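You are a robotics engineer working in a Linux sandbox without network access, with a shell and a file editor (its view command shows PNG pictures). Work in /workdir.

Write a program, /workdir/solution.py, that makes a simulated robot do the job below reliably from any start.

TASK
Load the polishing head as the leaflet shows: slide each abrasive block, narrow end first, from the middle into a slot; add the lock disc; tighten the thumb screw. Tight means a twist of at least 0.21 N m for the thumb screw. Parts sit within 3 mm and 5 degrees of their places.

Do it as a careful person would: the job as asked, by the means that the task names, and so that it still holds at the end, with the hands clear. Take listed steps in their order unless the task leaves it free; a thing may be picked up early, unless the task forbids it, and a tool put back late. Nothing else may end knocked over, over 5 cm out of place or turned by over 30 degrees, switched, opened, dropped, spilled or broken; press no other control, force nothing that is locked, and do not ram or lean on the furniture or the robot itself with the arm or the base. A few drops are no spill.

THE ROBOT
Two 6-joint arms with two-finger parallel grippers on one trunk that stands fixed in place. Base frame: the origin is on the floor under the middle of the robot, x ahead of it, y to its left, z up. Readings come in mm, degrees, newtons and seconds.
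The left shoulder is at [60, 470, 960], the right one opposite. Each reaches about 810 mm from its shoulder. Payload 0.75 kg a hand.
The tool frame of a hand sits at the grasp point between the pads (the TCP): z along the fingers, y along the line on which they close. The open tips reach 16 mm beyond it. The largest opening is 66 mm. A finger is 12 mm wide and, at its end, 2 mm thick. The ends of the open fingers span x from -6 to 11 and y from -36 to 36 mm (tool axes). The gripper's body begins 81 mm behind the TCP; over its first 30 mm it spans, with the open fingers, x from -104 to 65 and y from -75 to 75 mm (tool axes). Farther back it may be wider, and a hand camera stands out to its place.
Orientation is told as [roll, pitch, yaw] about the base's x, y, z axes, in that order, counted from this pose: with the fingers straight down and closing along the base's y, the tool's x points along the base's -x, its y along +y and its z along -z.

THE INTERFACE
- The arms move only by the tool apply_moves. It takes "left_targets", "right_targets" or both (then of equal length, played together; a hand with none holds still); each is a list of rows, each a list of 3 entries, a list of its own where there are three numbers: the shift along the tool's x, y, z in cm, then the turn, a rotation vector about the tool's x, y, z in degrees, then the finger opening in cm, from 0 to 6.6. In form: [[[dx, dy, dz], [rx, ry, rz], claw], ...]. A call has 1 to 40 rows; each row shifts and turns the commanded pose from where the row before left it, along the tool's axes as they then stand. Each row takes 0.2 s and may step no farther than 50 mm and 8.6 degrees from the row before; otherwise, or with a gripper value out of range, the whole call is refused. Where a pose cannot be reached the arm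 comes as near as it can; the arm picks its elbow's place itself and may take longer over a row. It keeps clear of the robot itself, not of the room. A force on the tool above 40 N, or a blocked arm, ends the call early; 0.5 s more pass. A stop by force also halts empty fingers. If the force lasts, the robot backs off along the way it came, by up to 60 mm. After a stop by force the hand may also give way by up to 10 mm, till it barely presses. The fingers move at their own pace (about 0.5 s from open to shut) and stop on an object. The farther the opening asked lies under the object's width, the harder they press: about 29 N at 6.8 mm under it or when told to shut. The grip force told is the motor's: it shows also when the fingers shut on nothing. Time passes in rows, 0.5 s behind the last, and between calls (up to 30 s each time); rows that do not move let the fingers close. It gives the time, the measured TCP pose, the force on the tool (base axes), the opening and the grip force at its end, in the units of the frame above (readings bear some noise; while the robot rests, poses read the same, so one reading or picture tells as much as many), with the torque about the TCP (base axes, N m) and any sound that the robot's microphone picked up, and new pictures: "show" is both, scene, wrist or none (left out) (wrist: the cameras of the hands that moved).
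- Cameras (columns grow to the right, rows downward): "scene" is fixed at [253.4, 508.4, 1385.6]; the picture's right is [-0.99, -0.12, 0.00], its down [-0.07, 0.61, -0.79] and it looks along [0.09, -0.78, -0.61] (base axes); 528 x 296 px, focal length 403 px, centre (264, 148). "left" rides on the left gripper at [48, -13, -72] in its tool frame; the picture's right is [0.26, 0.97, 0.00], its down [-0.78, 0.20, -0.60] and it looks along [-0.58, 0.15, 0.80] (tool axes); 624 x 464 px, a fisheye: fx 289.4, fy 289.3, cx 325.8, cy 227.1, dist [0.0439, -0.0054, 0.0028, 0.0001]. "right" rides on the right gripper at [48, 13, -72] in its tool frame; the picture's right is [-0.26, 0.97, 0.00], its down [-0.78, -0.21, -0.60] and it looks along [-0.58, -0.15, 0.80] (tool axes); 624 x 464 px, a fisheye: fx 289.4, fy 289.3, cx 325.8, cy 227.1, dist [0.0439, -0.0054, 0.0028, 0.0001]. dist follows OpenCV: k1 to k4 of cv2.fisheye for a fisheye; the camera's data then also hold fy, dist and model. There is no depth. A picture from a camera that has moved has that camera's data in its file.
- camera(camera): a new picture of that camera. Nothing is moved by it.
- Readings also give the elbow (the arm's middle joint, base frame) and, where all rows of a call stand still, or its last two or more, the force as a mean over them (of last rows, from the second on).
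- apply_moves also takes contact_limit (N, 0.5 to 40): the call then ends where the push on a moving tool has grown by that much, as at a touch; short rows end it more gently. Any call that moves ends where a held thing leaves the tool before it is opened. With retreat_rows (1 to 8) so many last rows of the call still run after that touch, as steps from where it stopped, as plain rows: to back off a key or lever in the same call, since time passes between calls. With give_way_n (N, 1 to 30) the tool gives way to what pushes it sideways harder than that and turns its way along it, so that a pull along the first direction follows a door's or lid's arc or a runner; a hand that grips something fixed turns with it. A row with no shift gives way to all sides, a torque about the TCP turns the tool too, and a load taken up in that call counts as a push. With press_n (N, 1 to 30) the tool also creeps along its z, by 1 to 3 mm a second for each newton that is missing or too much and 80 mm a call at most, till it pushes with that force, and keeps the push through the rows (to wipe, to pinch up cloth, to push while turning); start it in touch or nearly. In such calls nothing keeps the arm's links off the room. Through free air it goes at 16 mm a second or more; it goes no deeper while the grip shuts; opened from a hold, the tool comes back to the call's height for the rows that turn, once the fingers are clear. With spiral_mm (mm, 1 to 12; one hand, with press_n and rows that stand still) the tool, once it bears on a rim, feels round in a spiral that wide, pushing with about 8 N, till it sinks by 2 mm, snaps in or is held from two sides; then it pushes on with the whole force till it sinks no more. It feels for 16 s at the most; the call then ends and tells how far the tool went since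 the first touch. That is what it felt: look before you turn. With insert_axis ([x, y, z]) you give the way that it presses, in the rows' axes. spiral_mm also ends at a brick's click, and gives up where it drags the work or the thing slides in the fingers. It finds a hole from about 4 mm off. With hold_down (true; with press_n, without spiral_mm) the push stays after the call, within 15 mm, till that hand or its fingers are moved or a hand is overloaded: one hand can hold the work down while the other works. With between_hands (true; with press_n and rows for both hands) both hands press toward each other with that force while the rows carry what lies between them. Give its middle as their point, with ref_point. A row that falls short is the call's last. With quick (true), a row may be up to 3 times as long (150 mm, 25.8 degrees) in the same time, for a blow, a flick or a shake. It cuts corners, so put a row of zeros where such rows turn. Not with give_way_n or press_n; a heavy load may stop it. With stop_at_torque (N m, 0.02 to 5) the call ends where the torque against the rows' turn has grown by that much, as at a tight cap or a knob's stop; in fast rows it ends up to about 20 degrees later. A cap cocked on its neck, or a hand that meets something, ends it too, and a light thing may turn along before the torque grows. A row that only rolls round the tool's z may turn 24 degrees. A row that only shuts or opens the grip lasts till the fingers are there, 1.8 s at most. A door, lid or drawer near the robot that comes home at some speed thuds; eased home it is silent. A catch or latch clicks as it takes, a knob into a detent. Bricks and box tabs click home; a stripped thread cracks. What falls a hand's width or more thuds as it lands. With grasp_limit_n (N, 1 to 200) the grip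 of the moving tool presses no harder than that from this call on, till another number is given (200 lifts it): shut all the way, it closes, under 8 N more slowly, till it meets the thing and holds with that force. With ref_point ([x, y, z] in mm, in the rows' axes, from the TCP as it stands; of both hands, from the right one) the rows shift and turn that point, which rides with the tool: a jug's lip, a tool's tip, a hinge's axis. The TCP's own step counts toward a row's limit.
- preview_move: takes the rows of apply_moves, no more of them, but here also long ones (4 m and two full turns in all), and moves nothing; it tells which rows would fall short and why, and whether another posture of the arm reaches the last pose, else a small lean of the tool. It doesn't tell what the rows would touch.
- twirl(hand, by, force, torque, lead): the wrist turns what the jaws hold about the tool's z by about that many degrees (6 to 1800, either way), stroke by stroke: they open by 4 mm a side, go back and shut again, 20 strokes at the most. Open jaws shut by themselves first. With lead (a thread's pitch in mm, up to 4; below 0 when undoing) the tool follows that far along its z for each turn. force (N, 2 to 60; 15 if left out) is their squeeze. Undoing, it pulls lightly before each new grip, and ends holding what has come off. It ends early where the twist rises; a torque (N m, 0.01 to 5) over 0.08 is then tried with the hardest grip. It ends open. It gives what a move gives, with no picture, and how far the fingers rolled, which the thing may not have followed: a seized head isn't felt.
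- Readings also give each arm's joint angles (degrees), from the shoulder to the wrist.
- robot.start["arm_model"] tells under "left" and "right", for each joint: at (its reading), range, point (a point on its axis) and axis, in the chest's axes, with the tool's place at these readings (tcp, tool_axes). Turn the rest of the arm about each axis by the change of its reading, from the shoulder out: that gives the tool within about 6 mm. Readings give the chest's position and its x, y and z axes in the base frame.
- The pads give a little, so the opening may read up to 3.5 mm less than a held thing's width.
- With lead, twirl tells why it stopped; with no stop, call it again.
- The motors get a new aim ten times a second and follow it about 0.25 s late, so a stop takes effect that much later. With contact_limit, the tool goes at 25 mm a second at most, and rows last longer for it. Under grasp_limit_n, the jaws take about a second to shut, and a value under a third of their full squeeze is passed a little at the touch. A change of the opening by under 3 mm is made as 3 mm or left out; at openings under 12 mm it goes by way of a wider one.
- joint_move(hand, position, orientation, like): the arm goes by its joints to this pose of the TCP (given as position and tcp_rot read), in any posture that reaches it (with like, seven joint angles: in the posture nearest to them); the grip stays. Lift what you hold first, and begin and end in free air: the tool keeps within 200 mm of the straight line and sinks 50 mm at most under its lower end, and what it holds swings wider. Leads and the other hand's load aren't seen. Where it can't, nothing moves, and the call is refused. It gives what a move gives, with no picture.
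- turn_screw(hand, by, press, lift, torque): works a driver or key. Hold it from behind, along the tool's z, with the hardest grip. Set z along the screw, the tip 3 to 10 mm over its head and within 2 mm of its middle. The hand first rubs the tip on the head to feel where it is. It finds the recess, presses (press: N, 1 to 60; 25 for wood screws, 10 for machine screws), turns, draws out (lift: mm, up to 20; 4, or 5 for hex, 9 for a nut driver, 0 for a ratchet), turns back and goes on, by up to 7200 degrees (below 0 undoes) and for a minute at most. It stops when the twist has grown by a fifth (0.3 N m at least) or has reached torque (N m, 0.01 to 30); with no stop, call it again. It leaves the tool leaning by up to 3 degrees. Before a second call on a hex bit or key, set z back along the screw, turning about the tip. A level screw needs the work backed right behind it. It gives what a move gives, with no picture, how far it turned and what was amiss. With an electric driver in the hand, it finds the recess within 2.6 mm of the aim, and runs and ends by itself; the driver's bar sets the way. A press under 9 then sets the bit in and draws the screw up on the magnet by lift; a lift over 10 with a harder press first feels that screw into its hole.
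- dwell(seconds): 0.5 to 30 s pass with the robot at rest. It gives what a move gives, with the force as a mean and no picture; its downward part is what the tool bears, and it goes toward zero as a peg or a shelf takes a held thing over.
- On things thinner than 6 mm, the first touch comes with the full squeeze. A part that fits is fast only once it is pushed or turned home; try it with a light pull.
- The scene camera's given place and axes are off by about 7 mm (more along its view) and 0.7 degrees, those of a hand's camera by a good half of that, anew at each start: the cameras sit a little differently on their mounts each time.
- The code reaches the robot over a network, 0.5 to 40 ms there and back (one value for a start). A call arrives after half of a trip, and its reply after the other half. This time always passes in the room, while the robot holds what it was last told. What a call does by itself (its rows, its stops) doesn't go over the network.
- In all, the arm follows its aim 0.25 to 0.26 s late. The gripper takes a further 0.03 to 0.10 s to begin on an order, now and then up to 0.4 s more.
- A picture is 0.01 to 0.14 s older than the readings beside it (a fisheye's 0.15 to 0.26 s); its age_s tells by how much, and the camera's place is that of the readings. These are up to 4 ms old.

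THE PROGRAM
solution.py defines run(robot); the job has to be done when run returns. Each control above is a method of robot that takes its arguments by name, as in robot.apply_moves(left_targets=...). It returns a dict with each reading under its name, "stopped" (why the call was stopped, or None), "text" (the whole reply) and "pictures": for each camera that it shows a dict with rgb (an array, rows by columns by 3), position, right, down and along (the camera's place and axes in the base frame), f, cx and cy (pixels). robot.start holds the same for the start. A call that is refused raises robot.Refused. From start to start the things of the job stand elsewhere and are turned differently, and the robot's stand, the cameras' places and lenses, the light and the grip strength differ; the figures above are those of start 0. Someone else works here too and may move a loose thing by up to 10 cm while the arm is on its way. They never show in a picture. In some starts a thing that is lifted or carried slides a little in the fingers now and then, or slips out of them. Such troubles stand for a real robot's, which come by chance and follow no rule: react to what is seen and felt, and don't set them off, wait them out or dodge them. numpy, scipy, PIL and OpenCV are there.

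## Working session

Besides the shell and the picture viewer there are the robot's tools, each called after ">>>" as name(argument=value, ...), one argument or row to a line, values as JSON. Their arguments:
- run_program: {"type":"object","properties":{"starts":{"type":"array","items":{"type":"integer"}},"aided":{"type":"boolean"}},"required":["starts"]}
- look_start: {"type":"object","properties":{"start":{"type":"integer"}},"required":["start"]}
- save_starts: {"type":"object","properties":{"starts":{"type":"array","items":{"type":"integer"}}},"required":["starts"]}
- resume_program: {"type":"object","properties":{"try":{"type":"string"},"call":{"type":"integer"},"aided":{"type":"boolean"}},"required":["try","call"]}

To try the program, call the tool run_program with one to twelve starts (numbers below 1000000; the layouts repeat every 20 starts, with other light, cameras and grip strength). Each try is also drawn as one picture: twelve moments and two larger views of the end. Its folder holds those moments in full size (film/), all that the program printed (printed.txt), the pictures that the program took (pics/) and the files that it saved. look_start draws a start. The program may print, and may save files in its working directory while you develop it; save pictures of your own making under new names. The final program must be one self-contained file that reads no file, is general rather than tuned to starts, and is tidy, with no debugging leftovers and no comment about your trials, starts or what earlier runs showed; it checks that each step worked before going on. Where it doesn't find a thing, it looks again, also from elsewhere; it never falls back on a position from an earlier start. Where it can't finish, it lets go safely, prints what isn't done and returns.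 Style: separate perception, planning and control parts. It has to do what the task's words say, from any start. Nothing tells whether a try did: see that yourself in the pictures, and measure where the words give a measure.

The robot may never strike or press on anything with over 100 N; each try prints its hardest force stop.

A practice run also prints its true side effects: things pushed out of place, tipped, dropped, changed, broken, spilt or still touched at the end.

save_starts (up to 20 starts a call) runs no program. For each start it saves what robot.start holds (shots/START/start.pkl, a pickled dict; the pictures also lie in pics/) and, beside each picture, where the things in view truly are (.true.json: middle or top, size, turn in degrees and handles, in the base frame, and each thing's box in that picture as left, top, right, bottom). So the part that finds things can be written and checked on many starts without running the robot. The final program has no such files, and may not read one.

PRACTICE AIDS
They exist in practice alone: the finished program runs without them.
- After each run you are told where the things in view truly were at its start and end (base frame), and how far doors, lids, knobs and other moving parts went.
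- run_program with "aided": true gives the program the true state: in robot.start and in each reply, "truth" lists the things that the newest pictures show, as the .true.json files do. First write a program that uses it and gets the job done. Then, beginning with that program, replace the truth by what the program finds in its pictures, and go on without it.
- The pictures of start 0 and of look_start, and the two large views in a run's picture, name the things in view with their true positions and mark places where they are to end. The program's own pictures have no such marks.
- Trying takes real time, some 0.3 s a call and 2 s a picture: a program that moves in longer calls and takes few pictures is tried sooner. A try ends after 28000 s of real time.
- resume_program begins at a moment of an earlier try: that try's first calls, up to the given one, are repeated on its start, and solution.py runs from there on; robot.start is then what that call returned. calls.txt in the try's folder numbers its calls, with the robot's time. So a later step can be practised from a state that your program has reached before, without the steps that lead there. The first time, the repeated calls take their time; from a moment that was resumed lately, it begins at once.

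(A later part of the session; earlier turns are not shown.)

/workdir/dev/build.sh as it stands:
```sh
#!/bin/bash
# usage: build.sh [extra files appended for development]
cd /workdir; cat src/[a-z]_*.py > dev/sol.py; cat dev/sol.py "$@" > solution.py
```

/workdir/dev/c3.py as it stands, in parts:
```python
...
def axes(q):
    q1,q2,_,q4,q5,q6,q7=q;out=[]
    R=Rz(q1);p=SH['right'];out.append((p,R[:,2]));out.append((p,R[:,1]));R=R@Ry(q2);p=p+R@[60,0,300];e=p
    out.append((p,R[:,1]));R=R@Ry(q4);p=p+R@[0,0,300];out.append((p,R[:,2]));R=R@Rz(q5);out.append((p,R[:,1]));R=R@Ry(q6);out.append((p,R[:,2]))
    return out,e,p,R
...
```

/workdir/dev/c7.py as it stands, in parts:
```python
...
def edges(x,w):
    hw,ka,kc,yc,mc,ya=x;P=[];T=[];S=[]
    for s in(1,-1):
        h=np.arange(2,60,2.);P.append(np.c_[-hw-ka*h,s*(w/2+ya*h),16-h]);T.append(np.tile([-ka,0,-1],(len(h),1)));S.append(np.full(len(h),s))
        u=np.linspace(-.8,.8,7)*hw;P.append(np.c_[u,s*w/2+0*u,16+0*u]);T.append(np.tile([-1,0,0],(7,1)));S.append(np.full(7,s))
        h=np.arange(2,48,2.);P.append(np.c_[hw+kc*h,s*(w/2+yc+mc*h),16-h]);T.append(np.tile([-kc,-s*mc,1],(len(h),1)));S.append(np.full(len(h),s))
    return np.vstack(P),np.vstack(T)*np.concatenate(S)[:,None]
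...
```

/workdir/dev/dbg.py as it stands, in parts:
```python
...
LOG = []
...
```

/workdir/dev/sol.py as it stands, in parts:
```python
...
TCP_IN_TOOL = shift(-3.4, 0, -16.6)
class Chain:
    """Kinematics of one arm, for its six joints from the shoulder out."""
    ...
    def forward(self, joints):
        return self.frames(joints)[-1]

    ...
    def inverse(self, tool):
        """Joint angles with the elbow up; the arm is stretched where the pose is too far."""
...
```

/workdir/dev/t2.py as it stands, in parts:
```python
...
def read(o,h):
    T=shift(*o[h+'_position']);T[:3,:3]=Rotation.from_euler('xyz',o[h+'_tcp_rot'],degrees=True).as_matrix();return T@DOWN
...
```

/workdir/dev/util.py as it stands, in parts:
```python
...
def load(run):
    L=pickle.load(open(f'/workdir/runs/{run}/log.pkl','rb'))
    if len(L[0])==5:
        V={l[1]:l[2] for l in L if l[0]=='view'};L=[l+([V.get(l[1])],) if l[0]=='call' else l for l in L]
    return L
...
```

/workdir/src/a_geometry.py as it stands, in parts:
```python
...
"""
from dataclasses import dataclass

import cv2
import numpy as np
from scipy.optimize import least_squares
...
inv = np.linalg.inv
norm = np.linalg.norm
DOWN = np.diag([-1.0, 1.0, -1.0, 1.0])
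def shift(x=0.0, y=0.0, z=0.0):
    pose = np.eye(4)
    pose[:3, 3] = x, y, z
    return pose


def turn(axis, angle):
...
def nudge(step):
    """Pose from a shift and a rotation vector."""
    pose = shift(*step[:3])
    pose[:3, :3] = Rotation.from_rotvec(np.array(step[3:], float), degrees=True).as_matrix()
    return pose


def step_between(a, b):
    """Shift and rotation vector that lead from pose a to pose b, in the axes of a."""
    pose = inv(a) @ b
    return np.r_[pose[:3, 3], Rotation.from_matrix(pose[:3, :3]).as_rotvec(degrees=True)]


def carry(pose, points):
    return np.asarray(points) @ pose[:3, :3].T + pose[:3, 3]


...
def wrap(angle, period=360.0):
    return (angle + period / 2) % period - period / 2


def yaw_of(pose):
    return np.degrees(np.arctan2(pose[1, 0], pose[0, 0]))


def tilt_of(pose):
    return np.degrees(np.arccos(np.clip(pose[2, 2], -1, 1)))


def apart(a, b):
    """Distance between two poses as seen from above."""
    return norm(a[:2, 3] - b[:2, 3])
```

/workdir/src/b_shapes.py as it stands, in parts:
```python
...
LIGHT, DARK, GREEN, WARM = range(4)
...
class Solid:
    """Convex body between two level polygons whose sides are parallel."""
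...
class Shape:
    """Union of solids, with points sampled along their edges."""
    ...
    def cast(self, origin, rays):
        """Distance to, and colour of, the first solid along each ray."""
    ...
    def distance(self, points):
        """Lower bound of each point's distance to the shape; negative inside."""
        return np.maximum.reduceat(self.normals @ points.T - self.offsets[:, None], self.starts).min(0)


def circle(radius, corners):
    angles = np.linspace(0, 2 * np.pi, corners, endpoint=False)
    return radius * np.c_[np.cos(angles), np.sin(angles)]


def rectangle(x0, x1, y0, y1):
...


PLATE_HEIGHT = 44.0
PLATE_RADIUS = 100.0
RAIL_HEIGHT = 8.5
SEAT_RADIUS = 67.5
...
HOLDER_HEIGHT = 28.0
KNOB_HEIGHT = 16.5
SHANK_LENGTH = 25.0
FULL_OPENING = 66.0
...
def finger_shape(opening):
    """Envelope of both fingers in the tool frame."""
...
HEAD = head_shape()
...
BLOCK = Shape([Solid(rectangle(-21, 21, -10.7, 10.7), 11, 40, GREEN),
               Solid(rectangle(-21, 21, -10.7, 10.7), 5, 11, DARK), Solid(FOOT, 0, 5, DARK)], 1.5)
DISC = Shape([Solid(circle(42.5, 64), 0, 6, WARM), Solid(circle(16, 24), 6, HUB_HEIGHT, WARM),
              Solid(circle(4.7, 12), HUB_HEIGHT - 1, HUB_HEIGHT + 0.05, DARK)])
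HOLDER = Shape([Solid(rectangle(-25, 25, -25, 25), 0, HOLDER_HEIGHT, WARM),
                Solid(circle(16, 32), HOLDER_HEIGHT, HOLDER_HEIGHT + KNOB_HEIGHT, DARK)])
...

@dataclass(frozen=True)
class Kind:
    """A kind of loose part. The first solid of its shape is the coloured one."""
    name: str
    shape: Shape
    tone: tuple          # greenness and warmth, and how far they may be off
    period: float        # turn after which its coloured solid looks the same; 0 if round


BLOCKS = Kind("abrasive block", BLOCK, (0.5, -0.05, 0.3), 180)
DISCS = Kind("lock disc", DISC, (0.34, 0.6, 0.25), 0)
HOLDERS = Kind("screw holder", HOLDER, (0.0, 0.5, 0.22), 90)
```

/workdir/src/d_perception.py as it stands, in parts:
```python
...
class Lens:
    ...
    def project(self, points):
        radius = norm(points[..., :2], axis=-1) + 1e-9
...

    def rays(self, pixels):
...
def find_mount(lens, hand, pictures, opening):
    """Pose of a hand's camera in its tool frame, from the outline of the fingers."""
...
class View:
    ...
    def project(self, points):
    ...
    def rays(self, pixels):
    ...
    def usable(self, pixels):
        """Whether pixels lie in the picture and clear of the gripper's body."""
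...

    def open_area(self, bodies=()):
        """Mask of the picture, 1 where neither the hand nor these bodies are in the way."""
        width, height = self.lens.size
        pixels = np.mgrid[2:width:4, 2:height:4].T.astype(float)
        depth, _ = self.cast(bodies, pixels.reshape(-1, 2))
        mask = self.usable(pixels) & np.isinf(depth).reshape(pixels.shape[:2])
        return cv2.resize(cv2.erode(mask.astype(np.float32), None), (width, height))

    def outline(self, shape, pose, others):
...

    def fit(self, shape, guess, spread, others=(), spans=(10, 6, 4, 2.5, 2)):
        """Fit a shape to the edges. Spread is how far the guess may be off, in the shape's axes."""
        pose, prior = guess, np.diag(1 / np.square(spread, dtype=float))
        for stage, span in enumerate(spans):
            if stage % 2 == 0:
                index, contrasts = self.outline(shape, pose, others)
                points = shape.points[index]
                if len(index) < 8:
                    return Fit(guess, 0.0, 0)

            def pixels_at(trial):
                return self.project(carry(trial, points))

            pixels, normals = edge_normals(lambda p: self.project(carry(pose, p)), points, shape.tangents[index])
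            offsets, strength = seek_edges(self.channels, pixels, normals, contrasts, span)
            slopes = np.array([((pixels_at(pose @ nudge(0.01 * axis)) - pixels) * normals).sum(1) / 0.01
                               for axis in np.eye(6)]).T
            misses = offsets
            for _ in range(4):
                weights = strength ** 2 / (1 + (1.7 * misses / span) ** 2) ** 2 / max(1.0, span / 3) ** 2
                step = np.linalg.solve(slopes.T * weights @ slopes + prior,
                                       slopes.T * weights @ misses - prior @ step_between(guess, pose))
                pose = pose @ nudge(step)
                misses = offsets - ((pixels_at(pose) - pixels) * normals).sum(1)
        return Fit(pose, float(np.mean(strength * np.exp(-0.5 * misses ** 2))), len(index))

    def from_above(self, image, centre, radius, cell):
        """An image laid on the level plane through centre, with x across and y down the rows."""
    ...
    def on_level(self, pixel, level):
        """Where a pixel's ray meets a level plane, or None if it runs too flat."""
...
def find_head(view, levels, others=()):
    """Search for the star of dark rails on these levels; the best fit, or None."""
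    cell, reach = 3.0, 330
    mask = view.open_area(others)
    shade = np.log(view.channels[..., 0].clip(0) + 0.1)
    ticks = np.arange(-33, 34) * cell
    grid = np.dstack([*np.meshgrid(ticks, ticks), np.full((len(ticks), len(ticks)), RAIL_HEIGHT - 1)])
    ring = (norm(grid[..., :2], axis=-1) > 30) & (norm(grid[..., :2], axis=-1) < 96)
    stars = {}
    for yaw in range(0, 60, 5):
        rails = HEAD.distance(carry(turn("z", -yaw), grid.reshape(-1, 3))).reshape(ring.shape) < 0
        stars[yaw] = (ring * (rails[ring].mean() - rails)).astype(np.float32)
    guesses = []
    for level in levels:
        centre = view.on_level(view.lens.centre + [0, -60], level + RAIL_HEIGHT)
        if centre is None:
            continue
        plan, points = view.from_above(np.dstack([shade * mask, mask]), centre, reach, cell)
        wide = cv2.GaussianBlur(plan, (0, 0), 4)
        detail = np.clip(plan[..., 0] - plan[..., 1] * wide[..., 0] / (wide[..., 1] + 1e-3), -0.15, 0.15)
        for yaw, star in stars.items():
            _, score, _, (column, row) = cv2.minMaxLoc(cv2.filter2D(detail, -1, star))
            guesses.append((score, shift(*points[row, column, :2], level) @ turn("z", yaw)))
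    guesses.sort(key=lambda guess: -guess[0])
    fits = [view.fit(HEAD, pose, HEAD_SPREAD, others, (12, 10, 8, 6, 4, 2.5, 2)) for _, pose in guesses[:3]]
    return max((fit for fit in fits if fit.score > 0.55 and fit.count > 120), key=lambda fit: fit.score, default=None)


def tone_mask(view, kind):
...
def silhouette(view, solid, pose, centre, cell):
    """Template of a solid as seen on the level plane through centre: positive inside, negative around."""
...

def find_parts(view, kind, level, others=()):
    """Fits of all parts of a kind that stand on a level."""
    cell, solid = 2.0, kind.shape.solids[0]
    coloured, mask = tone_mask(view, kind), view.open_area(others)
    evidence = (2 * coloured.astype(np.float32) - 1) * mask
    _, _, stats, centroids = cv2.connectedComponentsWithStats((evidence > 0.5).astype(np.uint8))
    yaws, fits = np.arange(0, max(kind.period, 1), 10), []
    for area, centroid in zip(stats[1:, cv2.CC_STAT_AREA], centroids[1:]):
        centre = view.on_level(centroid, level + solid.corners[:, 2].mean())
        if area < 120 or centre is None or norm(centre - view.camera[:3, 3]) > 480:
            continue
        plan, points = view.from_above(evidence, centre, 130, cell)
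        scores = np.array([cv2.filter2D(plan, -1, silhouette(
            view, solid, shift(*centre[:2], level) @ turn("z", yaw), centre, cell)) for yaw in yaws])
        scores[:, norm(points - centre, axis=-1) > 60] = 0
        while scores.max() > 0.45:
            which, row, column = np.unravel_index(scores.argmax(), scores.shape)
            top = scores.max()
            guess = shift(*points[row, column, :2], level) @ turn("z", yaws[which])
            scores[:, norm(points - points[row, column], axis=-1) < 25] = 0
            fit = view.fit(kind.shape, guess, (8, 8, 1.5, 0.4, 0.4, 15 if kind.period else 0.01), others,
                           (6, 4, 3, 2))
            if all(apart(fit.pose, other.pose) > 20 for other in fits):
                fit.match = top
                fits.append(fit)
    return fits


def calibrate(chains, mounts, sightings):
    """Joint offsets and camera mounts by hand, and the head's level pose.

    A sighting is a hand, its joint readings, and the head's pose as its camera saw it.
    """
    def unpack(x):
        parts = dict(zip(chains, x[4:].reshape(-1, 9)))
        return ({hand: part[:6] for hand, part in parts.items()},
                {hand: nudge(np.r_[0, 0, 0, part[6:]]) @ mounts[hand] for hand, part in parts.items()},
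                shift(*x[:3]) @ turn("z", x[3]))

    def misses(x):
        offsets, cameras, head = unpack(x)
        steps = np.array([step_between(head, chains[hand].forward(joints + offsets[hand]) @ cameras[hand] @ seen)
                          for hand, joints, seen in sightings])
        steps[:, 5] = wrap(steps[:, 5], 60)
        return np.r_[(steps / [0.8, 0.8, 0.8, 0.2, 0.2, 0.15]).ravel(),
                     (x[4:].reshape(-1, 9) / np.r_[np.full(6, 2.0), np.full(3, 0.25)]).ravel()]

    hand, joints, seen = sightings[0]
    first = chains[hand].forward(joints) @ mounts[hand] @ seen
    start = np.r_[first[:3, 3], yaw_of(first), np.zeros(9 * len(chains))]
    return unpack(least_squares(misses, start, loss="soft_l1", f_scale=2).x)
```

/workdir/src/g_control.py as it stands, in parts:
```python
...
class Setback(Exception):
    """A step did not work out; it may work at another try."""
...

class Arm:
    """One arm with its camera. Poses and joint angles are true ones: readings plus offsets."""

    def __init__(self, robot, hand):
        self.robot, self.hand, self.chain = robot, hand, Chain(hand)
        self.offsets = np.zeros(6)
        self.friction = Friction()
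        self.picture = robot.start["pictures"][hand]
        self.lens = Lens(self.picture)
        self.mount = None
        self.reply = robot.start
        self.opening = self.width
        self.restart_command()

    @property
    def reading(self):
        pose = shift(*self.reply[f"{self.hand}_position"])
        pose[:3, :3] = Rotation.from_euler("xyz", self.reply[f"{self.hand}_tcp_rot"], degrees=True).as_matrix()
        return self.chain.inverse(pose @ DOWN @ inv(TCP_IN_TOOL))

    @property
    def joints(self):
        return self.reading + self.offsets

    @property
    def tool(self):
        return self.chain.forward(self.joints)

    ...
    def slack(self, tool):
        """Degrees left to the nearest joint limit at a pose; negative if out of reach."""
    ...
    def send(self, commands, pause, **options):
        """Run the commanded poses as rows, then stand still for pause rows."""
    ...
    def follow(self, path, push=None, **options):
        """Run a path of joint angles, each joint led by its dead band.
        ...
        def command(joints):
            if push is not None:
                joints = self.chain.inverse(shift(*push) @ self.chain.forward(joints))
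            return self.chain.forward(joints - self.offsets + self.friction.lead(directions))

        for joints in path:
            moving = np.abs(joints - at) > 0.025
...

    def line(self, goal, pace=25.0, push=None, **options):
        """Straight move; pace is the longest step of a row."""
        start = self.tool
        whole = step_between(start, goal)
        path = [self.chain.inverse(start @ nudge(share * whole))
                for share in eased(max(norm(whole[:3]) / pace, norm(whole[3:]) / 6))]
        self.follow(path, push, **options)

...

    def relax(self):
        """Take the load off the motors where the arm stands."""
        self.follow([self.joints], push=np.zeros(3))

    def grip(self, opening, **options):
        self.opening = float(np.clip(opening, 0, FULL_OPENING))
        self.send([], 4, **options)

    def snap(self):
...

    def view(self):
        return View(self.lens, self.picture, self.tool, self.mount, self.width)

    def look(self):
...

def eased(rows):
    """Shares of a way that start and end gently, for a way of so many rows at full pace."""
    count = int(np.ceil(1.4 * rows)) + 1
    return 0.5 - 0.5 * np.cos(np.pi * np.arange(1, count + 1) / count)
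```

```bash
cd /workdir; python3 - <<'E'
p='src/b_shapes.py';s=open(p).read()
a=s.index('HOLDER = Shape');
s=s[:a]+'''WOOD = Solid(rectangle(-25, 25, -25, 25), 0, HOLDER_HEIGHT, WARM)
FULL_HOLDER = Shape([WOOD, Solid(circle(16, 32), HOLDER_HEIGHT, HOLDER_HEIGHT + KNOB_HEIGHT, DARK)])
EMPTY_HOLDER = Shape([WOOD])
SCREW = Shape([Solid(circle(16, 32), 0, KNOB_HEIGHT, DARK), Solid(circle(4, 12), -SHANK_LENGTH, 0, LIGHT)])


@dataclass(frozen=True)
class Kind:
    """A kind of loose part. The first solid of its shape is the coloured one."""
    name: str
    shape: Shape
    tone: tuple      # greenness and warmth, and how far they may be off
    period: float    # turn after which its coloured solid looks the same; 0 if it is round
    radius: float
    count: int = 1


BLOCKS = Kind("abrasive block", BLOCK, (0.5, -0.05, 0.3), 180, 28, 6)
DISCS = Kind("lock disc", DISC, (0.34, 0.6, 0.25), 0, 43)
FULL_HOLDERS = Kind("holder with the thumb screw", FULL_HOLDER, (0.0, 0.5, 0.22), 90, 35)
EMPTY_HOLDERS = Kind("screw holder", EMPTY_HOLDER, (0.0, 0.5, 0.22), 90, 35)


'''
open(p,'w').write(s)

p='src/d_perception.py';s=open(p).read()
s=s.replace('''    def open_area(self, bodies=()):
        """Mask of the picture, 1 where neither the hand nor these bodies are in the way."""
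        width, height = self.lens.size
        pixels = np.mgrid[2:width:4, 2:height:4].T.astype(float)
        depth, _ = self.cast(bodies, pixels.reshape(-1, 2))
        mask = self.usable(pixels) & np.isinf(depth).reshape(pixels.shape[:2])
        return cv2.resize(cv2.erode(mask.astype(np.float32), None), (width, height))
''','''    def open_area(self, bodies, level):
        """Mask of the picture: 1 where neither the hand nor a body hides what stands on a level."""
        width, height = self.lens.size
        pixels = np.mgrid[2:width:4, 2:height:4].T.astype(float)
        depth = self.cast(bodies, pixels.reshape(-1, 2))[0].reshape(pixels.shape[:2])
        hit = self.camera[2, 3] + np.minimum(depth, 1e4) * self.rays(pixels)[..., 2]
        mask = self.usable(pixels) & (hit < level + RAIL_HEIGHT + 3)
        return cv2.resize(cv2.erode(mask.astype(np.float32), None), (width, height))
''')
s=s.replace('''    def fit(self, shape, guess, spread, others=(), spans=(10, 6, 4, 2.5, 2)):
        """Fit a shape to the edges. Spread is how far the guess may be off, in the shape's axes."""
        pose, prior = guess, np.diag(1 / np.square(spread, dtype=float))
''','''    def fit(self, shape, guess, spread, others=(), spans=(10, 6, 4, 2.5, 2), frame=np.eye(4)):
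        """Fit a shape to the edges. Spread is how far the guess may be off in the axes of frame."""
        firmness = np.kron(np.eye(2), (inv(frame) @ guess)[:3, :3]) / np.array(spread)[:, None]
        pose, prior = guess, firmness.T @ firmness
''')
s=s.replace("mask = view.open_area(others)\n    shade","mask = view.open_area(others, min(levels))\n    shade")
a=s.index('def find_parts');b=s.index('def calibrate')
s=s[:a]+'''def find_parts(view, kind, level, others):
    """All parts of a kind that are seen standing on a level."""
    cell, solid = 2.0, kind.shape.solids[0]
    evidence = (2 * tone_mask(view, kind).astype(np.float32) - 1) * view.open_area(others, level)
    _, _, stats, centroids = cv2.connectedComponentsWithStats((evidence > 0.5).astype(np.uint8))
    yaws, parts = np.arange(0, max(kind.period, 1), 10), []
    for area, centroid in zip(stats[1:, cv2.CC_STAT_AREA], centroids[1:]):
        centre = view.on_level(centroid, level + solid.corners[:, 2].mean())
        if area < 120 or centre is None or norm(centre - view.camera[:3, 3]) > 450:
            continue
        plan, points = view.from_above(evidence, centre, 130, cell)
        scores = np.array([cv2.filter2D(plan, -1, silhouette(
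            view, solid, shift(*centre[:2], level) @ turn("z", yaw), centre, cell)) for yaw in yaws])
        scores[:, norm(points - centre, axis=-1) > 60] = 0
        while scores.max() > 0.38:
            which, row, column = np.unravel_index(scores.argmax(), scores.shape)
            scores[:, norm(points - points[row, column], axis=-1) < 25] = 0
            part = fit_part(view, kind, shift(*points[row, column, :2], level) @ turn("z", yaws[which]), others)
            if part and all(apart(part.pose, other.pose) > 25 for other in parts):
                parts.append(part)
    return parts


@dataclass(eq=False)
class Part:
    kind: Kind
    pose: np.ndarray
    lead: float = 0.0    # for a block: how much better it has fitted this way round than the other


def fit_part(view, kind, guess, others):
    """The part that stands near a guessed pose, or None."""
    spread = (8, 8, 1.5, 0.4, 0.4, 15 if kind.period else 0.01)
    fits = sorted((view.fit(kind.shape, guess @ turn("z", yaw), spread, others, (8, 6, 4, 3, 2))
                   for yaw in ((0, 180) if kind is BLOCKS else (0,))), key=lambda fit: -fit.score)
    if fits[0].score < 0.42 or fits[0].count < 70:
        return None
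    return Part(kind, fits[0].pose, fits[0].score - fits[-1].score)


def is_gone(view, part, others):
    """Whether a part's place is in plain view and shows none of its colour."""
    corners = carry(part.pose, part.kind.shape.solids[0].corners)
    points = 0.7 * corners + 0.3 * corners.mean(0)
    pixels = view.project(points)
    distances = norm(points - view.camera[:3, 3], axis=1)
    seen = view.usable(pixels) & (view.cast(others, pixels)[0] > distances) & (distances < 400)
    columns, rows = pixels[seen].astype(int).T
    return seen.mean() > 0.7 and tone_mask(view, part.kind)[rows, columns].mean() < 0.25


def find_held(view, shape, held, others):
    """Fit of a part between the fingers, where it may have slid or swung since it was at held."""
    best = None
    for swing, slide in ((0, 0), (0, 6), (12, 2), (-12, 2), (25, 4), (-25, 4), (0, 12)):
        guess = view.tool @ shift(z=slide - 8) @ turn("y", swing) @ shift(z=8) @ held
        fit = view.fit(shape, guess, (4, 0.5, 4, 0.7, 5, 0.7), others, frame=view.tool)
        if best is None or fit.score > best.score + 0.05:
            best = fit
        if best.score > 0.6:
            break
    return best


'''+s[b:]
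s+='''class Scene:
    """What is known of the table: the head, what is mounted on it, and the loose parts."""

    def __init__(self, head):
        self.head = head
        self.table = head[2, 3] - PLATE_HEIGHT
        self.mounted = []    # shapes, with their poses in the head's frame
        self.parts = []
        self.kinds = [BLOCKS, DISCS, FULL_HOLDERS]
        self.places = [head[:2, 3]]

    def of_kind(self, kind):
        return [part for part in self.parts if part.kind is kind]

    def on_head(self):
        return [(shape, self.head @ pose) for shape, pose in self.mounted]

    def bodies(self, without=None):
        return [(HEAD, self.head), *self.on_head(),
                *((part.kind.shape, part.pose) for part in self.parts if part is not without)]

    def see_head(self, view, held=()):
        """Fit the head anew, so that it is placed right for the arm's present posture."""
        others = self.bodies()[1:] + list(held)
        fit = view.fit(HEAD, self.head, (4, 4, 3, 0.7, 0.7, 1), others)
        if fit.score < 0.4 or fit.count < 40:
            fit = find_head(view, [self.table + PLATE_HEIGHT], held)
            if fit is None:
                return False
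            yaw = yaw_of(self.head) - yaw_of(fit.pose)
            fit.pose = fit.pose @ turn("z", yaw - wrap(yaw, 60))
        self.head = fit.pose
        return True

    def see_parts(self, view, held=()):
        """Add the loose parts that a view shows, and forget those that have left their places."""
        fixed = [(HEAD, self.head), *self.on_head(), *held]
        for kind in self.kinds:
            found = find_parts(view, kind, self.table, fixed)
            if kind in (BLOCKS, DISCS):
                found += [part for part in find_parts(view, kind, self.head[2, 3], fixed)
                          if apart(part.pose, self.head) < PLATE_RADIUS]
            missed = self.of_kind(kind)
            for part in found:
                known = [old for old in missed if kind.count == 1 or apart(old.pose, part.pose) < 32]
                if known:
                    missed.remove(known[0])
                    self.merge(known[0], part)
                else:
                    self.parts.append(part)
                if apart(part.pose, self.head) > PLATE_RADIUS:
                    self.places.append(part.pose[:2, 3])
            for part in missed:
                if is_gone(view, part, self.bodies(part) + list(held)):
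                    self.parts.remove(part)

    @staticmethod
    def merge(old, new):
        yaw = yaw_of(old.pose) - yaw_of(new.pose)
        rest = wrap(yaw, old.kind.period or 1e-6)
        if old.kind is not BLOCKS:
            old.pose = new.pose @ turn("z", yaw - rest)
            return
        lead = new.lead
        if apart(old.pose, new.pose) < 12 and abs(rest) < 12:
            lead += old.lead if abs(wrap(yaw)) < 90 else -old.lead
        old.pose, old.lead = new.pose @ turn("z", 0 if lead >= 0 else 180), abs(lead)


'''
open(p,'w').write(s)
E
cat > src/f_planning.py <<'E'
# ======================================================================================
# Planning
# ======================================================================================

HOVER = 45.0        # height of the look before a grasp
SLIDE_START = 15.0  # where a block is set down, from the middle of the head toward its slot


@dataclass(frozen=True, eq=False)
class Grasp:
    pose: np.ndarray    # the tool in the part's frame
    width: float
    cost: float

    @property
    def opening(self):
        return min(self.width + 16, FULL_OPENING)


def grasps(height, depth, faces):
    """Grasps about a point at a height, which the tips pass by depth. Faces are (spin, width, cost)."""
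    return [Grasp(shift(z=height) @ turn("z", spin) @ turn("y", lean) @ DOWN @ shift(z=depth), width, cost)
            for spin, width, cost in faces for lean in (0, 8, -8, 16, -16, 24, -24, 32, -32, 40, -40)]


ROUND = [(spin, 32, 0) for spin in range(0, 360, 30)]
HOLDER_GRASPS = grasps(20, 7, [(spin, 50, 0) for spin in range(0, 360, 90)])
KNOB_GRASPS = grasps(HOLDER_HEIGHT + 10, 6, ROUND)
GRASPS = {BLOCKS: grasps(25, 10, [(0, 22, 0), (180, 22, 0), (90, 42, 25), (270, 42, 25)]),
          DISCS: grasps(13.5, 4.5, ROUND), FULL_HOLDERS: HOLDER_GRASPS, EMPTY_HOLDERS: HOLDER_GRASPS}


@lru_cache
def hand_points(opening):
    """Points on the fingers, the gripper's body and its camera, and the room that each needs."""
    fingers = finger_shape(opening)
    fingers = np.vstack([fingers.points, *(solid.corners for solid in fingers.solids)])
    body = carry(TCP_IN_TOOL, np.mgrid[-104:65:9j, -75:75:9j, -111:-81:2j].reshape(3, -1).T)
    camera = carry(TCP_IN_TOOL, [[48, -13, -72], [48, 13, -72]])
    room = np.r_[np.full(len(fingers), 1.0), np.full(len(body), 12.0), 24, 24]
    return np.vstack([fingers, body, camera]), room


def eased(rows):
    """Shares of a way that start and end gently, for a way of so many rows at full pace."""
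    count = int(np.ceil(1.4 * rows)) + 1
    return 0.5 - 0.5 * np.cos(np.pi * np.arange(1, count + 1) / count)


def slot_angles(head):
    """The slots in the leaflet's order: right, left, then the other pairs of opposites."""
    first = wrap(-90 - yaw_of(head))
    first -= wrap(first, 60)
    return [first + angle for angle in (0, 180, 60, 240, 120, 300)]


def in_slot(angle, radius, height=0.0):
    return turn("z", angle) @ shift(radius, 0, height)


def viewpoint(arm, target, distance, side=0.0, lean=0.0, spin=0.0):
    """A pose within reach from which the arm's camera has a target in open view, or None."""
    bearing = np.degrees(np.arctan2(*(target - arm.chain.shoulder)[1::-1]))
    for more in range(0, 45, 4):
        tool = (shift(*target) @ turn("z", bearing + side * (1 - more / 60)) @ turn("y", -lean - more) @ DOWN
                @ turn("z", spin) @ shift(0.27 * distance - 20, 0, -distance - more))
        if arm.slack(tool) > 0:
            return tool
    return None


def rest_pose(arm):
    x, y, z = arm.chain.shoulder
    return shift(x + 220, 0.85 * y, z + 20) @ DOWN


@dataclass
class Plan:
    """An arm takes a part; with a spot, it only sets it down there for the right arm."""
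    arm: object
    part: Part
    grasp: Grasp
    spot: np.ndarray = None


class Planner:
    def __init__(self, scene):
        self.scene = scene

    def clearance(self, tool, opening, without=None, load=None):
        """Room left around the hand, and around the shape that it holds."""
        points, room = hand_points(round(opening))
        if load is not None:
            corners = carry(load.pose, load.shape.points[::4])
            points, room = np.vstack([points, corners]), np.r_[room, np.zeros(len(corners))]
        points = carry(tool, points)
        gaps = points[:, 2] - self.scene.table
        for shape, pose in self.scene.bodies(without):
            near = points[:, 2] < pose[2, 3] + 75
            if apart(pose, tool) < 280 and near.any():
                gaps[near] = np.minimum(gaps[near], shape.distance(carry(inv(pose), points[near])))
        return (gaps - room).min()

    def cost(self, arm, grasp, pose, part, spare=0.0):
        """How awkward a grasp is with the part at a pose; infinite if it cannot be done."""
        tool = pose @ grasp.pose
        if tilt_of(tool @ DOWN) > 56 or min(arm.slack(tool), arm.slack(shift(z=HOVER) @ tool)) < spare:
            return np.inf
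        room = min(self.clearance(shift(z=rise) @ tool, grasp.opening, part) for rise in (0, 25))
        if room < 0:
            return np.inf
        points = carry(tool, hand_points(round(grasp.opening))[0])
        behind_head = points[:, 0] - self.scene.head[0, 3] - 0.35 * (points[:, 2] - self.scene.table)
        overhang = max(0.0, behind_head.max() - PLATE_RADIUS - 30)
        return 0.5 * tilt_of(tool @ DOWN) + 5 * max(0.0, 4 - room) + overhang

    def suited(self, arm, choices, goals, part):
        """The grasps that can hold a part at all goal poses, with their costs, best first."""
        costs = [(grasp.cost + max(self.cost(arm, grasp, goal, part, 0.5) for goal in goals), grasp)
                 for grasp in choices]
        return sorted((pair for pair in costs if pair[0] < np.inf), key=lambda pair: pair[0])

    def best(self, arm, suited, pose, part):
        """The cheapest of the suited grasps for taking a part at a pose."""
        best = (np.inf, None)
        for cost, grasp in suited:
            if cost < best[0]:
                best = min(best, (cost + self.cost(arm, grasp, pose, part, 0.5), grasp), key=lambda pair: pair[0])
        return best

    def free_spots(self, part, arms):
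        """Free places on the table between those where parts have stood, the handiest first."""
        places = np.array(self.scene.places, np.float32)
        table = cv2.convexHull(places)
        (x0, y0), (x1, y1) = places.min(0), places.max(0)
        taken = [(self.scene.head, PLATE_RADIUS + 10)]
        taken += [(other.pose, other.kind.radius) for other in self.scene.parts if other is not part]
        spots = []
        for x, y in np.mgrid[x0:x1:12, y0:y1:12].reshape(2, -1).T:
            spot = shift(x, y, self.scene.table)
            room = min(apart(spot, pose) - radius for pose, radius in taken) - part.kind.radius
            if room > 6 and cv2.pointPolygonTest(table, (x, y), True) > 0.6 * part.kind.radius - 25:
                reach = max(norm(arm.chain.shoulder[:2] - (x, y)) for arm in arms)
                spots.append((max(reach, 560) - 1.5 * min(room, 35), spot))
        return [spot for _, spot in sorted(spots, key=lambda pair: pair[0])]

    def relay(self, giver, taker, part, suited):
        """Cost and plan for setting a part down where the taker has a suited grasp on it."""
        picks = self.suited(giver, GRASPS[part.kind], [part.pose], part)[:12]
        best = (np.inf, None)
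        spots = self.free_spots(part, (giver, taker))[:60:3] if picks else []
        for tried, spot in enumerate(spots):
            if best[1] and tried > 1:
                break
            for yaw in range(0, 360, 30):
                pose = spot @ turn("z", yaw_of(part.pose) + yaw)
                cost, grasp = self.best(giver, picks, pose, part)
                if cost < best[0]:
                    cost += self.best(taker, suited[:24], pose, part)[0] + 0.03 * abs(wrap(yaw))
                    best = min(best, (cost, Plan(giver, part, grasp, pose)), key=lambda pair: pair[0])
        return best

    def fetch(self, left, right, parts, choices, goals):
        """The next move toward the right hand holding one of the parts, fit for the goals; or None."""
        options, plans = [], []
        for part in parts:
            suited = self.suited(right, choices, goals, part)
            cost, grasp = self.best(right, suited, part.pose, part)
            if suited:
                options.append((part, suited))
                plans.append((cost, Plan(right, part, grasp)))
        for part, suited in sorted(options, key=lambda option: option[0].pose[1, 3]):
            if min(cost for cost, _ in plans) > suited[0][0] + 30:
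                for giver in (left, right):
                    cost, plan = self.relay(giver, right, part, suited)
                    plans.append((suited[0][0] + 20 + 0.2 * (cost - suited[0][0]), plan))
        cost, plan = min(plans, key=lambda pair: pair[0], default=(np.inf, None))
        return plan if cost < np.inf else None

    def route(self, arm, goal):
        """Joint path to a goal: up, across as low as is safe, and down."""
        start, chain = arm.tool, arm.chain
        for floor in self.scene.table + np.arange(30, 260, 15):
            a, b = (shift(z=max(0.0, floor - pose[2, 3])) @ pose for pose in (start, goal))
            first, last = chain.inverse(a), chain.inverse(b)
            across = []
            for share in eased(max(np.abs(last - first).max() / 7, norm(b[:3, 3] - a[:3, 3]) / 35)):
                tool = chain.forward(first + share * (last - first))
                across.append(shift(z=a[2, 3] + share * (b[2, 3] - a[2, 3]) - tool[2, 3]) @ tool)
            if all(self.clearance(tool, max(arm.opening, arm.width), load=arm.load) > 10 for tool in [a, *across]):
                break
        return [chain.inverse(tool) for tool in straight(start, a) + across + straight(b, goal)]


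def straight(start, goal, pace=25.0):
    """Poses along a straight way; pace is the longest step."""
    whole = step_between(start, goal)
    rows = max(norm(whole[:3]) / pace, norm(whole[3:]) / 6)
    return [start @ nudge(share * whole) for share in eased(rows)] if rows > 1e-3 else []


E
python3 - <<'E'
p='/workdir/src/a_geometry.py';s=open(p).read()
s=s.replace("from dataclasses import dataclass\n","from dataclasses import dataclass\nfrom functools import lru_cache\nfrom itertools import product\n")
open(p,'w').write(s)
p='/workdir/src/g_control.py';s=open(p).read()
s=s[:s.index('def eased')]
s=s.replace('''class Arm:
    """One arm with its camera. Poses and joint angles are true ones: readings plus offsets."""

    def __init__(self, robot, hand):
        self.robot, self.hand, self.chain = robot, hand, Chain(hand)
''','''@dataclass
class Load:
    """What a hand holds: a shape, its pose in the tool frame, and its width between the pads."""
    shape: Shape
    pose: np.ndarray
    width: float


class Arm:
    """One arm with its camera. Poses and joint angles are true ones: readings plus offsets."""

    def __init__(self, robot, hand):
        self.robot, self.hand, self.chain = robot, hand, Chain(hand)
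        self.load = None
''')
a=s.index('    def line(');b=s.index('    def relax')
s=s[:a]+'''    def line(self, goal, pace=25.0, push=None):
        self.follow([self.chain.inverse(tool) for tool in straight(self.tool, goal, pace)], push)

    def settle(self, goal, within, weights=(1, 1, 0.6, 1, 1, 1)):
        """Close in on a goal by the readings. Every joint that moves adds scatter, so few do."""
        for _ in range(8):
            joints, tool = self.joints, self.tool
            miss = step_between(tool, goal) * weights
            if norm(miss) < within:
                break
            slopes = np.array([step_between(tool, self.chain.forward(joints + 0.1 * axis)) * weights / 0.1
                               for axis in np.eye(6)]).T
            steps = [np.linalg.lstsq(slopes * used, miss, rcond=None)[0] * used for used in product((0, 1), repeat=6)]
            step = min(steps[1:], key=lambda step: norm(slopes @ step - miss) ** 2
                       + 0.06 ** 2 * norm(slopes[:, step != 0]) ** 2 + 0.05 * norm(step) ** 2)
            self.follow([joints + 0.6 * step, joints + step])

'''+s[b:]
s=s.replace("""                joints = self.chain.inverse(shift(*push) @ self.chain.forward(joints))
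            return self.chain.forward(joints - self.offsets + self.friction.lead(directions))
""","""                joints = self.chain.inverse(shift(*push) @ self.chain.forward(joints))
            aim = joints - self.offsets + self.friction.lead(directions)
            return self.chain.forward(np.clip(aim, Chain.LOW - (2, 2, 7, 2, 4, 3), Chain.HIGH + 2))
""")
s=s.replace("        self.send([], 4, **options)","        self.send([], 2, **options)")
s=s.replace('''    def view(self):''','''    @property
    def held(self):
        """The load as a body in the base frame, in a list."""
        return [(self.load.shape, self.tool @ self.load.pose)] if self.load else []

    def view(self):''')
open(p,'w').write(s)
E
cat > src/h_job.py <<'E'
# ======================================================================================
# The job
# ======================================================================================

def note(*words):
    pass


class Job:
    def __init__(self, robot):
        self.left, self.right = Arm(robot, "left"), Arm(robot, "right")
        self.scene = self.planner = None
        self.working = None

    # ---- moving and looking ----

    def use(self, arm):
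        """Move the other arm out of the way."""
        other = self.left if arm is self.right else self.right
        if self.working is not arm:
            self.go(other, rest_pose(other))
            self.working = arm
            arm.send([], 1)

    def go(self, arm, goal):
        if self.planner:
            arm.follow(self.planner.route(arm, goal))
        else:
            arm.line(goal, 35.0)

    def look_around(self, arm):
        view = arm.look()
        self.scene.see_parts(view, arm.held)
        return view

    def first_sight(self):
        """Look down from above the workspace until the head is seen."""
        arm = self.right
        self.use(arm)
        x, y, z = arm.chain.shoulder
        for ahead, across in ((340, 320), (420, 320), (300, 440), (420, 180), (260, 260)):
            self.go(arm, shift(x + ahead, y + across, z + 10) @ DOWN)
            pictures = [arm.picture, arm.snap()]
            arm.mount = find_mount(arm.lens, arm.hand, pictures, arm.width)
            fit = find_head(arm.view(), np.arange(z - 290, z - 100, 15))
            if fit:
                return fit.pose
        raise Setback("the polishing head was not found")

    def get_bearings(self):
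        """Look at the head from several sides with each arm, and calibrate the arms by it."""
        head = self.first_sight()
        self.scene = Scene(shift(*head[:3, 3]) @ turn("z", yaw_of(head)))
        self.planner = Planner(self.scene)
        arms, sightings = {arm.hand: arm for arm in (self.right, self.left)}, []
        for hand, arm in arms.items():
            self.use(arm)
            pictures = [arm.picture]
            for stance in ((190, 35, 25, 0), (140, 0, 20, 70), (190, -35, 25, 0), (150, 0, 10, -70), (115, 0, 0, 0),
                           (230, 0, 30, 0), (170, 20, 10, 30), (170, -20, 10, -30)):
                tool = viewpoint(arm, head[:3, 3], *stance)
                if tool is None or sum(sighting[0] == hand for sighting in sightings) == 5:
                    continue
                self.go(arm, tool)
                pictures.append(arm.snap())
                if arm.mount is None:
                    arm.mount = find_mount(arm.lens, hand, pictures, arm.width)
                view = arm.view()
                fit = find_head(view, head[2, 3] + np.array([-15, 0, 15]))
                if fit:
                    sightings.append((hand, arm.reading, inv(view.camera) @ fit.pose))
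            if sum(sighting[0] == hand for sighting in sightings) < 3:
                raise Setback(f"the {hand} camera did not see the head well enough")
        offsets, mounts, head = calibrate({hand: arm.chain for hand, arm in arms.items()},
                                          {hand: arm.mount for hand, arm in arms.items()}, sightings)
        for hand, arm in arms.items():
            arm.offsets, arm.mount = offsets[hand], mounts[hand]
        self.scene = Scene(head)
        self.planner = Planner(self.scene)
        note("calibrated", offsets, head[:3, 3], yaw_of(head))

    def survey(self, done):
        """Look round the head, in widening rounds, until done() says that enough has been seen."""
        rounds = [(200, bearing, 0) for bearing in (105, 150, 195, 240, 280)] + [(0, 0, 0)]
        rounds += [(270, bearing, spin) for spin in (40, -40) for bearing in (280, 245, 210, 175, 140, 105, 80)]
        for radius, bearing, spin in rounds:
            if done():
                return True
            target = self.scene.head[:3, 3] + carry(turn("z", bearing), [radius, 0, -PLATE_HEIGHT])
            arm = self.left if target[1] > 0 else self.right
            tool = viewpoint(arm, target, 210, spin=spin)
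            if tool is not None:
                self.use(arm)
                self.go(arm, tool)
                self.look_around(arm)
        return done()

    def check_load(self, arm, view):
        """Measure anew how the hand holds its load."""
        if abs(arm.width - arm.load.width) > 6:
            raise Setback("the part has left the fingers")
        fit = find_held(view, arm.load.shape, arm.load.pose, self.scene.bodies())
        note("  held", step_between(arm.load.pose, inv(view.tool) @ fit.pose), round(fit.score, 2), fit.count, arm.width)
        if fit.score > 0.35:
            arm.load.pose = inv(view.tool) @ fit.pose
        return fit

    # ---- handling ----

    def take(self, plan):
        """Look closely, and shut the fingers on the part. False if the scene is not as planned."""
        arm, part, grasp = plan.arm, plan.part, plan.grasp
        note("take", arm.hand, part.kind.name, part.pose[:3, 3], round(yaw_of(part.pose)), "lead", round(part.lead, 2),
             "spin", round(yaw_of(grasp.pose @ DOWN)), "lean", round(tilt_of(grasp.pose @ DOWN)), plan.spot is not None and plan.spot[:2, 3])
        self.use(arm)
        self.go(arm, shift(z=HOVER) @ part.pose @ grasp.pose)
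        arm.grip(grasp.opening)
        for rise, within in ((HOVER, 15), (0, 5)):
            expected = part.pose
            view = self.look_around(arm) if rise else arm.look()
            seen = part in self.scene.parts and fit_part(view, part.kind, part.pose, self.scene.bodies(part))
            if seen:
                self.scene.merge(part, seen)
            moved = step_between(expected, part.pose)
            note("  seen", bool(seen), moved, round(part.lead, 2))
            if not seen or norm(moved) > within or self.planner.cost(arm, grasp, part.pose, part, -1) == np.inf:
                if not rise:
                    arm.line(shift(z=HOVER) @ arm.tool)
                return False
            arm.line(part.pose @ grasp.pose, 15.0)
            arm.settle(part.pose @ grasp.pose, 1.5 if rise else 0.9)
        held = inv(arm.tool) @ part.pose
        arm.relax()
        arm.grip(0)
        note("  shut", arm.width, step_between(inv(grasp.pose), held))
        if abs(arm.width - grasp.width) > 5:
            raise Setback(f"the fingers did not shut on the {part.kind.name}")
        self.scene.parts.remove(part)
        arm.load = Load(part.kind.shape, shift(y=-carry(held, grasp.pose[:3, 3])[1]) @ held, arm.width)
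        return True

    def release(self, arm):
        arm.relax()
        width, arm.load = arm.width, None
        arm.grip(width + 14)

    def set_down(self, arm, part, spot):
        """Stand the held part on the table, and see that it is there."""
        self.go(arm, shift(z=15) @ spot @ inv(arm.load.pose))
        self.check_load(arm, self.look_around(arm))
        goal = spot @ inv(arm.load.pose)
        arm.line(goal, 6.0, push=(0, 0, -4))
        note("  down", step_between(goal, arm.tool))
        self.release(arm)
        part.pose = spot
        self.scene.parts.append(part)
        arm.line(shift(z=HOVER) @ arm.tool, 15.0)
        self.look_around(arm)

    def fetch(self, kind, choices, goals):
        """Get a part of a kind into the right hand, held so that it can reach the goals on the head."""
        for _ in range(8):
            if not self.survey(lambda: self.scene.of_kind(kind)):
                raise Setback(f"no {kind.name} was found")
            plan = self.planner.fetch(self.left, self.right, self.scene.of_kind(kind), choices,
                                      [self.scene.head @ goal for goal in goals])
            if plan is None:
                raise Setback(f"no {kind.name} is within reach")
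            if self.take(plan):
                if plan.spot is None:
                    return plan
                self.set_down(plan.arm, plan.part, plan.spot)
        raise Setback(f"no {kind.name} could be taken")

    def measure(self):
        """Look at the head and the right hand's load; returns the load's pose in the head's frame."""
        arm = self.right
        view = arm.look()
        if not self.scene.see_head(view, arm.held):
            raise Setback("the head is not in sight")
        self.check_load(arm, view)
        return inv(self.scene.head) @ arm.tool @ arm.load.pose

    def tool_for(self, place):
        """The right tool's pose that puts its load at a place in the head's frame."""
        tool = self.scene.head @ place @ inv(self.right.load.pose)
        if self.right.slack(tool) < -1.5:
            raise Setback("the part lies in the fingers so that its place is out of reach")
        return tool

    # ---- the steps ----

    def load_block(self, angle):
        arm = self.right
        self.fetch(BLOCKS, GRASPS[BLOCKS], [in_slot(angle, SLIDE_START), in_slot(angle, SEAT_RADIUS)])
        self.go(arm, self.tool_for(in_slot(angle, SLIDE_START, 16)))
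        note("  above", step_between(in_slot(angle, SLIDE_START), self.measure()))
        nose_down = turn("y", 0.5)
        for _ in range(4):
            goal = self.tool_for(in_slot(angle, SLIDE_START, 3) @ nose_down)
            arm.line(goal, 8.0)
            arm.settle(goal, 0.9)
            miss = step_between(in_slot(angle, SLIDE_START, 3) @ nose_down, self.measure())
            note("  ready", miss)
            if np.abs(miss / (4, 1.2, 2.5, 1, 1, 1.5)).max() < 1:
                break
        arm.line(self.tool_for(in_slot(angle, SLIDE_START + 2) @ nose_down), 6.0, push=(0, 0, -4))
        for beyond in (1.5, 4, 8):
            arm.line(self.tool_for(in_slot(angle, SEAT_RADIUS + beyond)), 5.0, push=(0, 0, -4))
            miss = step_between(in_slot(angle, SEAT_RADIUS), self.measure())
            note("  slid", miss, arm.reply["right_force"])
            if miss[0] > -1:
                break
        else:
            raise Setback("the block did not slide home")
        self.release(arm)
        arm.line(shift(z=HOVER) @ arm.tool, 15.0)
        self.scene.mounted.append((BLOCK, in_slot(angle, SEAT_RADIUS)))
        view = arm.look()
        self.scene.see_head(view)
        fit = view.fit(BLOCK, self.scene.head @ in_slot(angle, SEAT_RADIUS), (3, 3, 1, 1, 1, 3), self.scene.bodies()[:len(self.scene.mounted)])
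        note("  seated", step_between(self.scene.head @ in_slot(angle, SEAT_RADIUS), fit.pose), round(fit.score, 2))

    def add_disc(self):
        arm = self.right
        self.fetch(DISCS, GRASPS[DISCS], [np.eye(4)])


def run(robot):
    job = Job(robot)
    job.get_bearings()
    job.survey(lambda: len(job.scene.parts) >= 8)
    for angle in slot_angles(job.scene.head):
        job.load_block(angle)
E
cat >> dev/dbg.py <<'E'
def note(*w):
    print(' '.join(str(x) for x in w)); LOG.append(('note', ' '.join(str(x) for x in w)))
E
dev/build.sh dev/dbg.py; python3 -c "import sys; sys.path.insert(0,'dev'); import sol"
```

```text
(no output)
```

>>> run_program(
  starts=[8],
)

```text
start 8: the program ran to its end; ended at 159 s after 63 calls; force stops 0; side effects: ph block2 is still touched; picture: runs/009_start8/film.png
truly, at the start (base frame, mm): abrasive block middle [317.0, 148.0, 740.0], turned -74.0 degrees; abrasive block middle [288.0, 64.0, 740.0], turned 50.0 degrees; abrasive block middle [299.0, -23.0, 740.0], turned 96.0 degrees; abrasive block middle [296.0, -140.0, 740.0], turned 14.0 degrees; abrasive block middle [317.0, -274.0, 740.0], turned -173.0 degrees; abrasive block middle [389.0, -294.0, 740.0], turned 36.0 degrees; lock disc middle [404.0, 53.0, 729.0], turned -91.0 degrees; thumb screw middle [449.0, 155.0, 744.0], turned -92.0 degrees; screw holder middle [449.0, 155.0, 734.0], turned -89.0 degrees; polishing head middle [475.0, -110.0, 746.0], turned -90.0 degrees; laid stone strip middle [553.0, 102.0, 728.0], turned 44.0 degrees; laid stone strip middle [566.0, 154.0, 728.0], turned -46.0 degrees; laid stone strip middle [577.0, 101.0, 728.0], turned 44.0 degrees; laid stone strip middle [555.0, 207.0, 728.0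], turned 44.0 degrees; laid stone strip middle [590.0, 153.0, 728.0], turned -46.0 degrees; laid stone strip middle [601.0, 101.0, 728.0], turned 44.0 degrees
truly, at the end (base frame, mm): abrasive block middle [317.0, 148.0, 740.0], turned -74.0 degrees; abrasive block middle [288.0, 64.0, 740.0], turned 50.0 degrees; abrasive block middle [470.0, -160.0, 785.0], turned -90.0 degrees; abrasive block middle [296.0, -140.0, 740.0], turned 14.0 degrees; abrasive block middle [317.0, -274.0, 740.0], turned -173.0 degrees; abrasive block middle [462.0, -242.0, 740.0], turned 36.0 degrees; lock disc middle [404.0, 53.0, 729.0], turned -91.0 degrees; thumb screw middle [449.0, 155.0, 744.0], turned -92.0 degrees; polishing head middle [474.0, -115.0, 746.0], turned -93.0 degrees; leaflet middle [759.0, -145.0, 853.0], turned -90.0 degrees; laid stone strip middle [553.0, 102.0, 728.0], turned 44.0 degrees; laid stone strip middle [577.0, 101.0, 728.0], turned 44.0 degrees; laid stone strip middle [601.0, 101.0, 728.0], turned 44.0 degrees; laid stone strip middle [624.0, 100.0, 728.0], turned 44.0 degrees; screw holder middle [449.0, 155.0, 734.0], turned -89.0 degrees; laid stone strip middle [648.0, 100.0, 728.0], turned 44.0 degrees
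calibrated {'right': array([ 0.97,  0.43, -0.24, -2.91, -1.52, -0.54]), 'left': array([-0.7 ,  0.42, -0.08,  2.27, -1.95,  1.11])} [ 480.55 -110.29  760.42] 30.065162277653204
take right abrasive block [ 396.32 -295.38  715.55] 36 lead 0.15 spin 0 lean 0 False
  seen False [ 0.  0.  0. -0.  0. -0.] 0.15
take right abrasive block [304.9  -22.51 716.8 ] 96 lead 0.29 spin 0 lean 0 False
  seen True [-1.05  1.44  0.41 -0.14  0.    0.75] 0.44
  seen True [ 0.3   0.23 -0.19  0.36  0.1  -0.07] 0.56
  shut 21.1 [ 0.61 -0.42  0.72 -0.04  0.04  0.02]
  held [ 0.03  0.36 -2.54 -0.59  0.2  -0.15] 0.78 156 21.1
  above [-1.99  1.21 14.97 -0.58  0.37 -0.38]
  held [ 0.01  0.    0.13 -0.01 -0.17  0.02] 0.83 156 21.1
  ready [-0.19 -0.12 -1.23 -0.15 -0.15 -0.02]
  held [-1.14 -0.54 -0.26 -1.32  2.78  0.41] 0.76 169 21.3
  slid [-27.26  -1.45   3.13   0.66   5.16   2.65] [20.7, 22.1, -6.5]
  held [-0.66 -0.52  0.03 -1.29  1.27  0.29] 0.78 147 21.3
  slid [-25.07  -1.53   2.78   0.49   3.86   3.04] [11.0, 14.8, -8.8]
  held [-0.04 -0.36  0.01 -0.82 -0.08 -0.34] 0.85 145 21.6
  slid [-23.13  -1.39   2.35   0.85   2.9    3.  ] [17.4, 21.7, -7.2]
Traceback (most recent call last):
  File "solution.py", line 1308, in run
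    try: _run(spy)
         ~~~~^^^^^
  File "solution.py", line 1278, in run
    job.load_block(angle)
    ~~~~~~~~~~~~~~^^^^^^^
  File "solution.py", line 1259, in load_block
    raise Setback("the block did not slide home")
<run_path>.Setback: the block did not slide home
Traceback (most recent call last):
  File "solution.py", line 1308, in run
    try: _run(spy)
         ~~~~^^^^^
  File "solution.py", line 1278, in run
    job.load_block(angle)
    ~~~~~~~~~~~~~~^^^^^^^
  File "solution.py", line 1259, in load_block
    raise Setback("the block did not slide home")
<run_path>.Setback: the block did not slide home

calls 63 robot time 158.7 cpu 18
```

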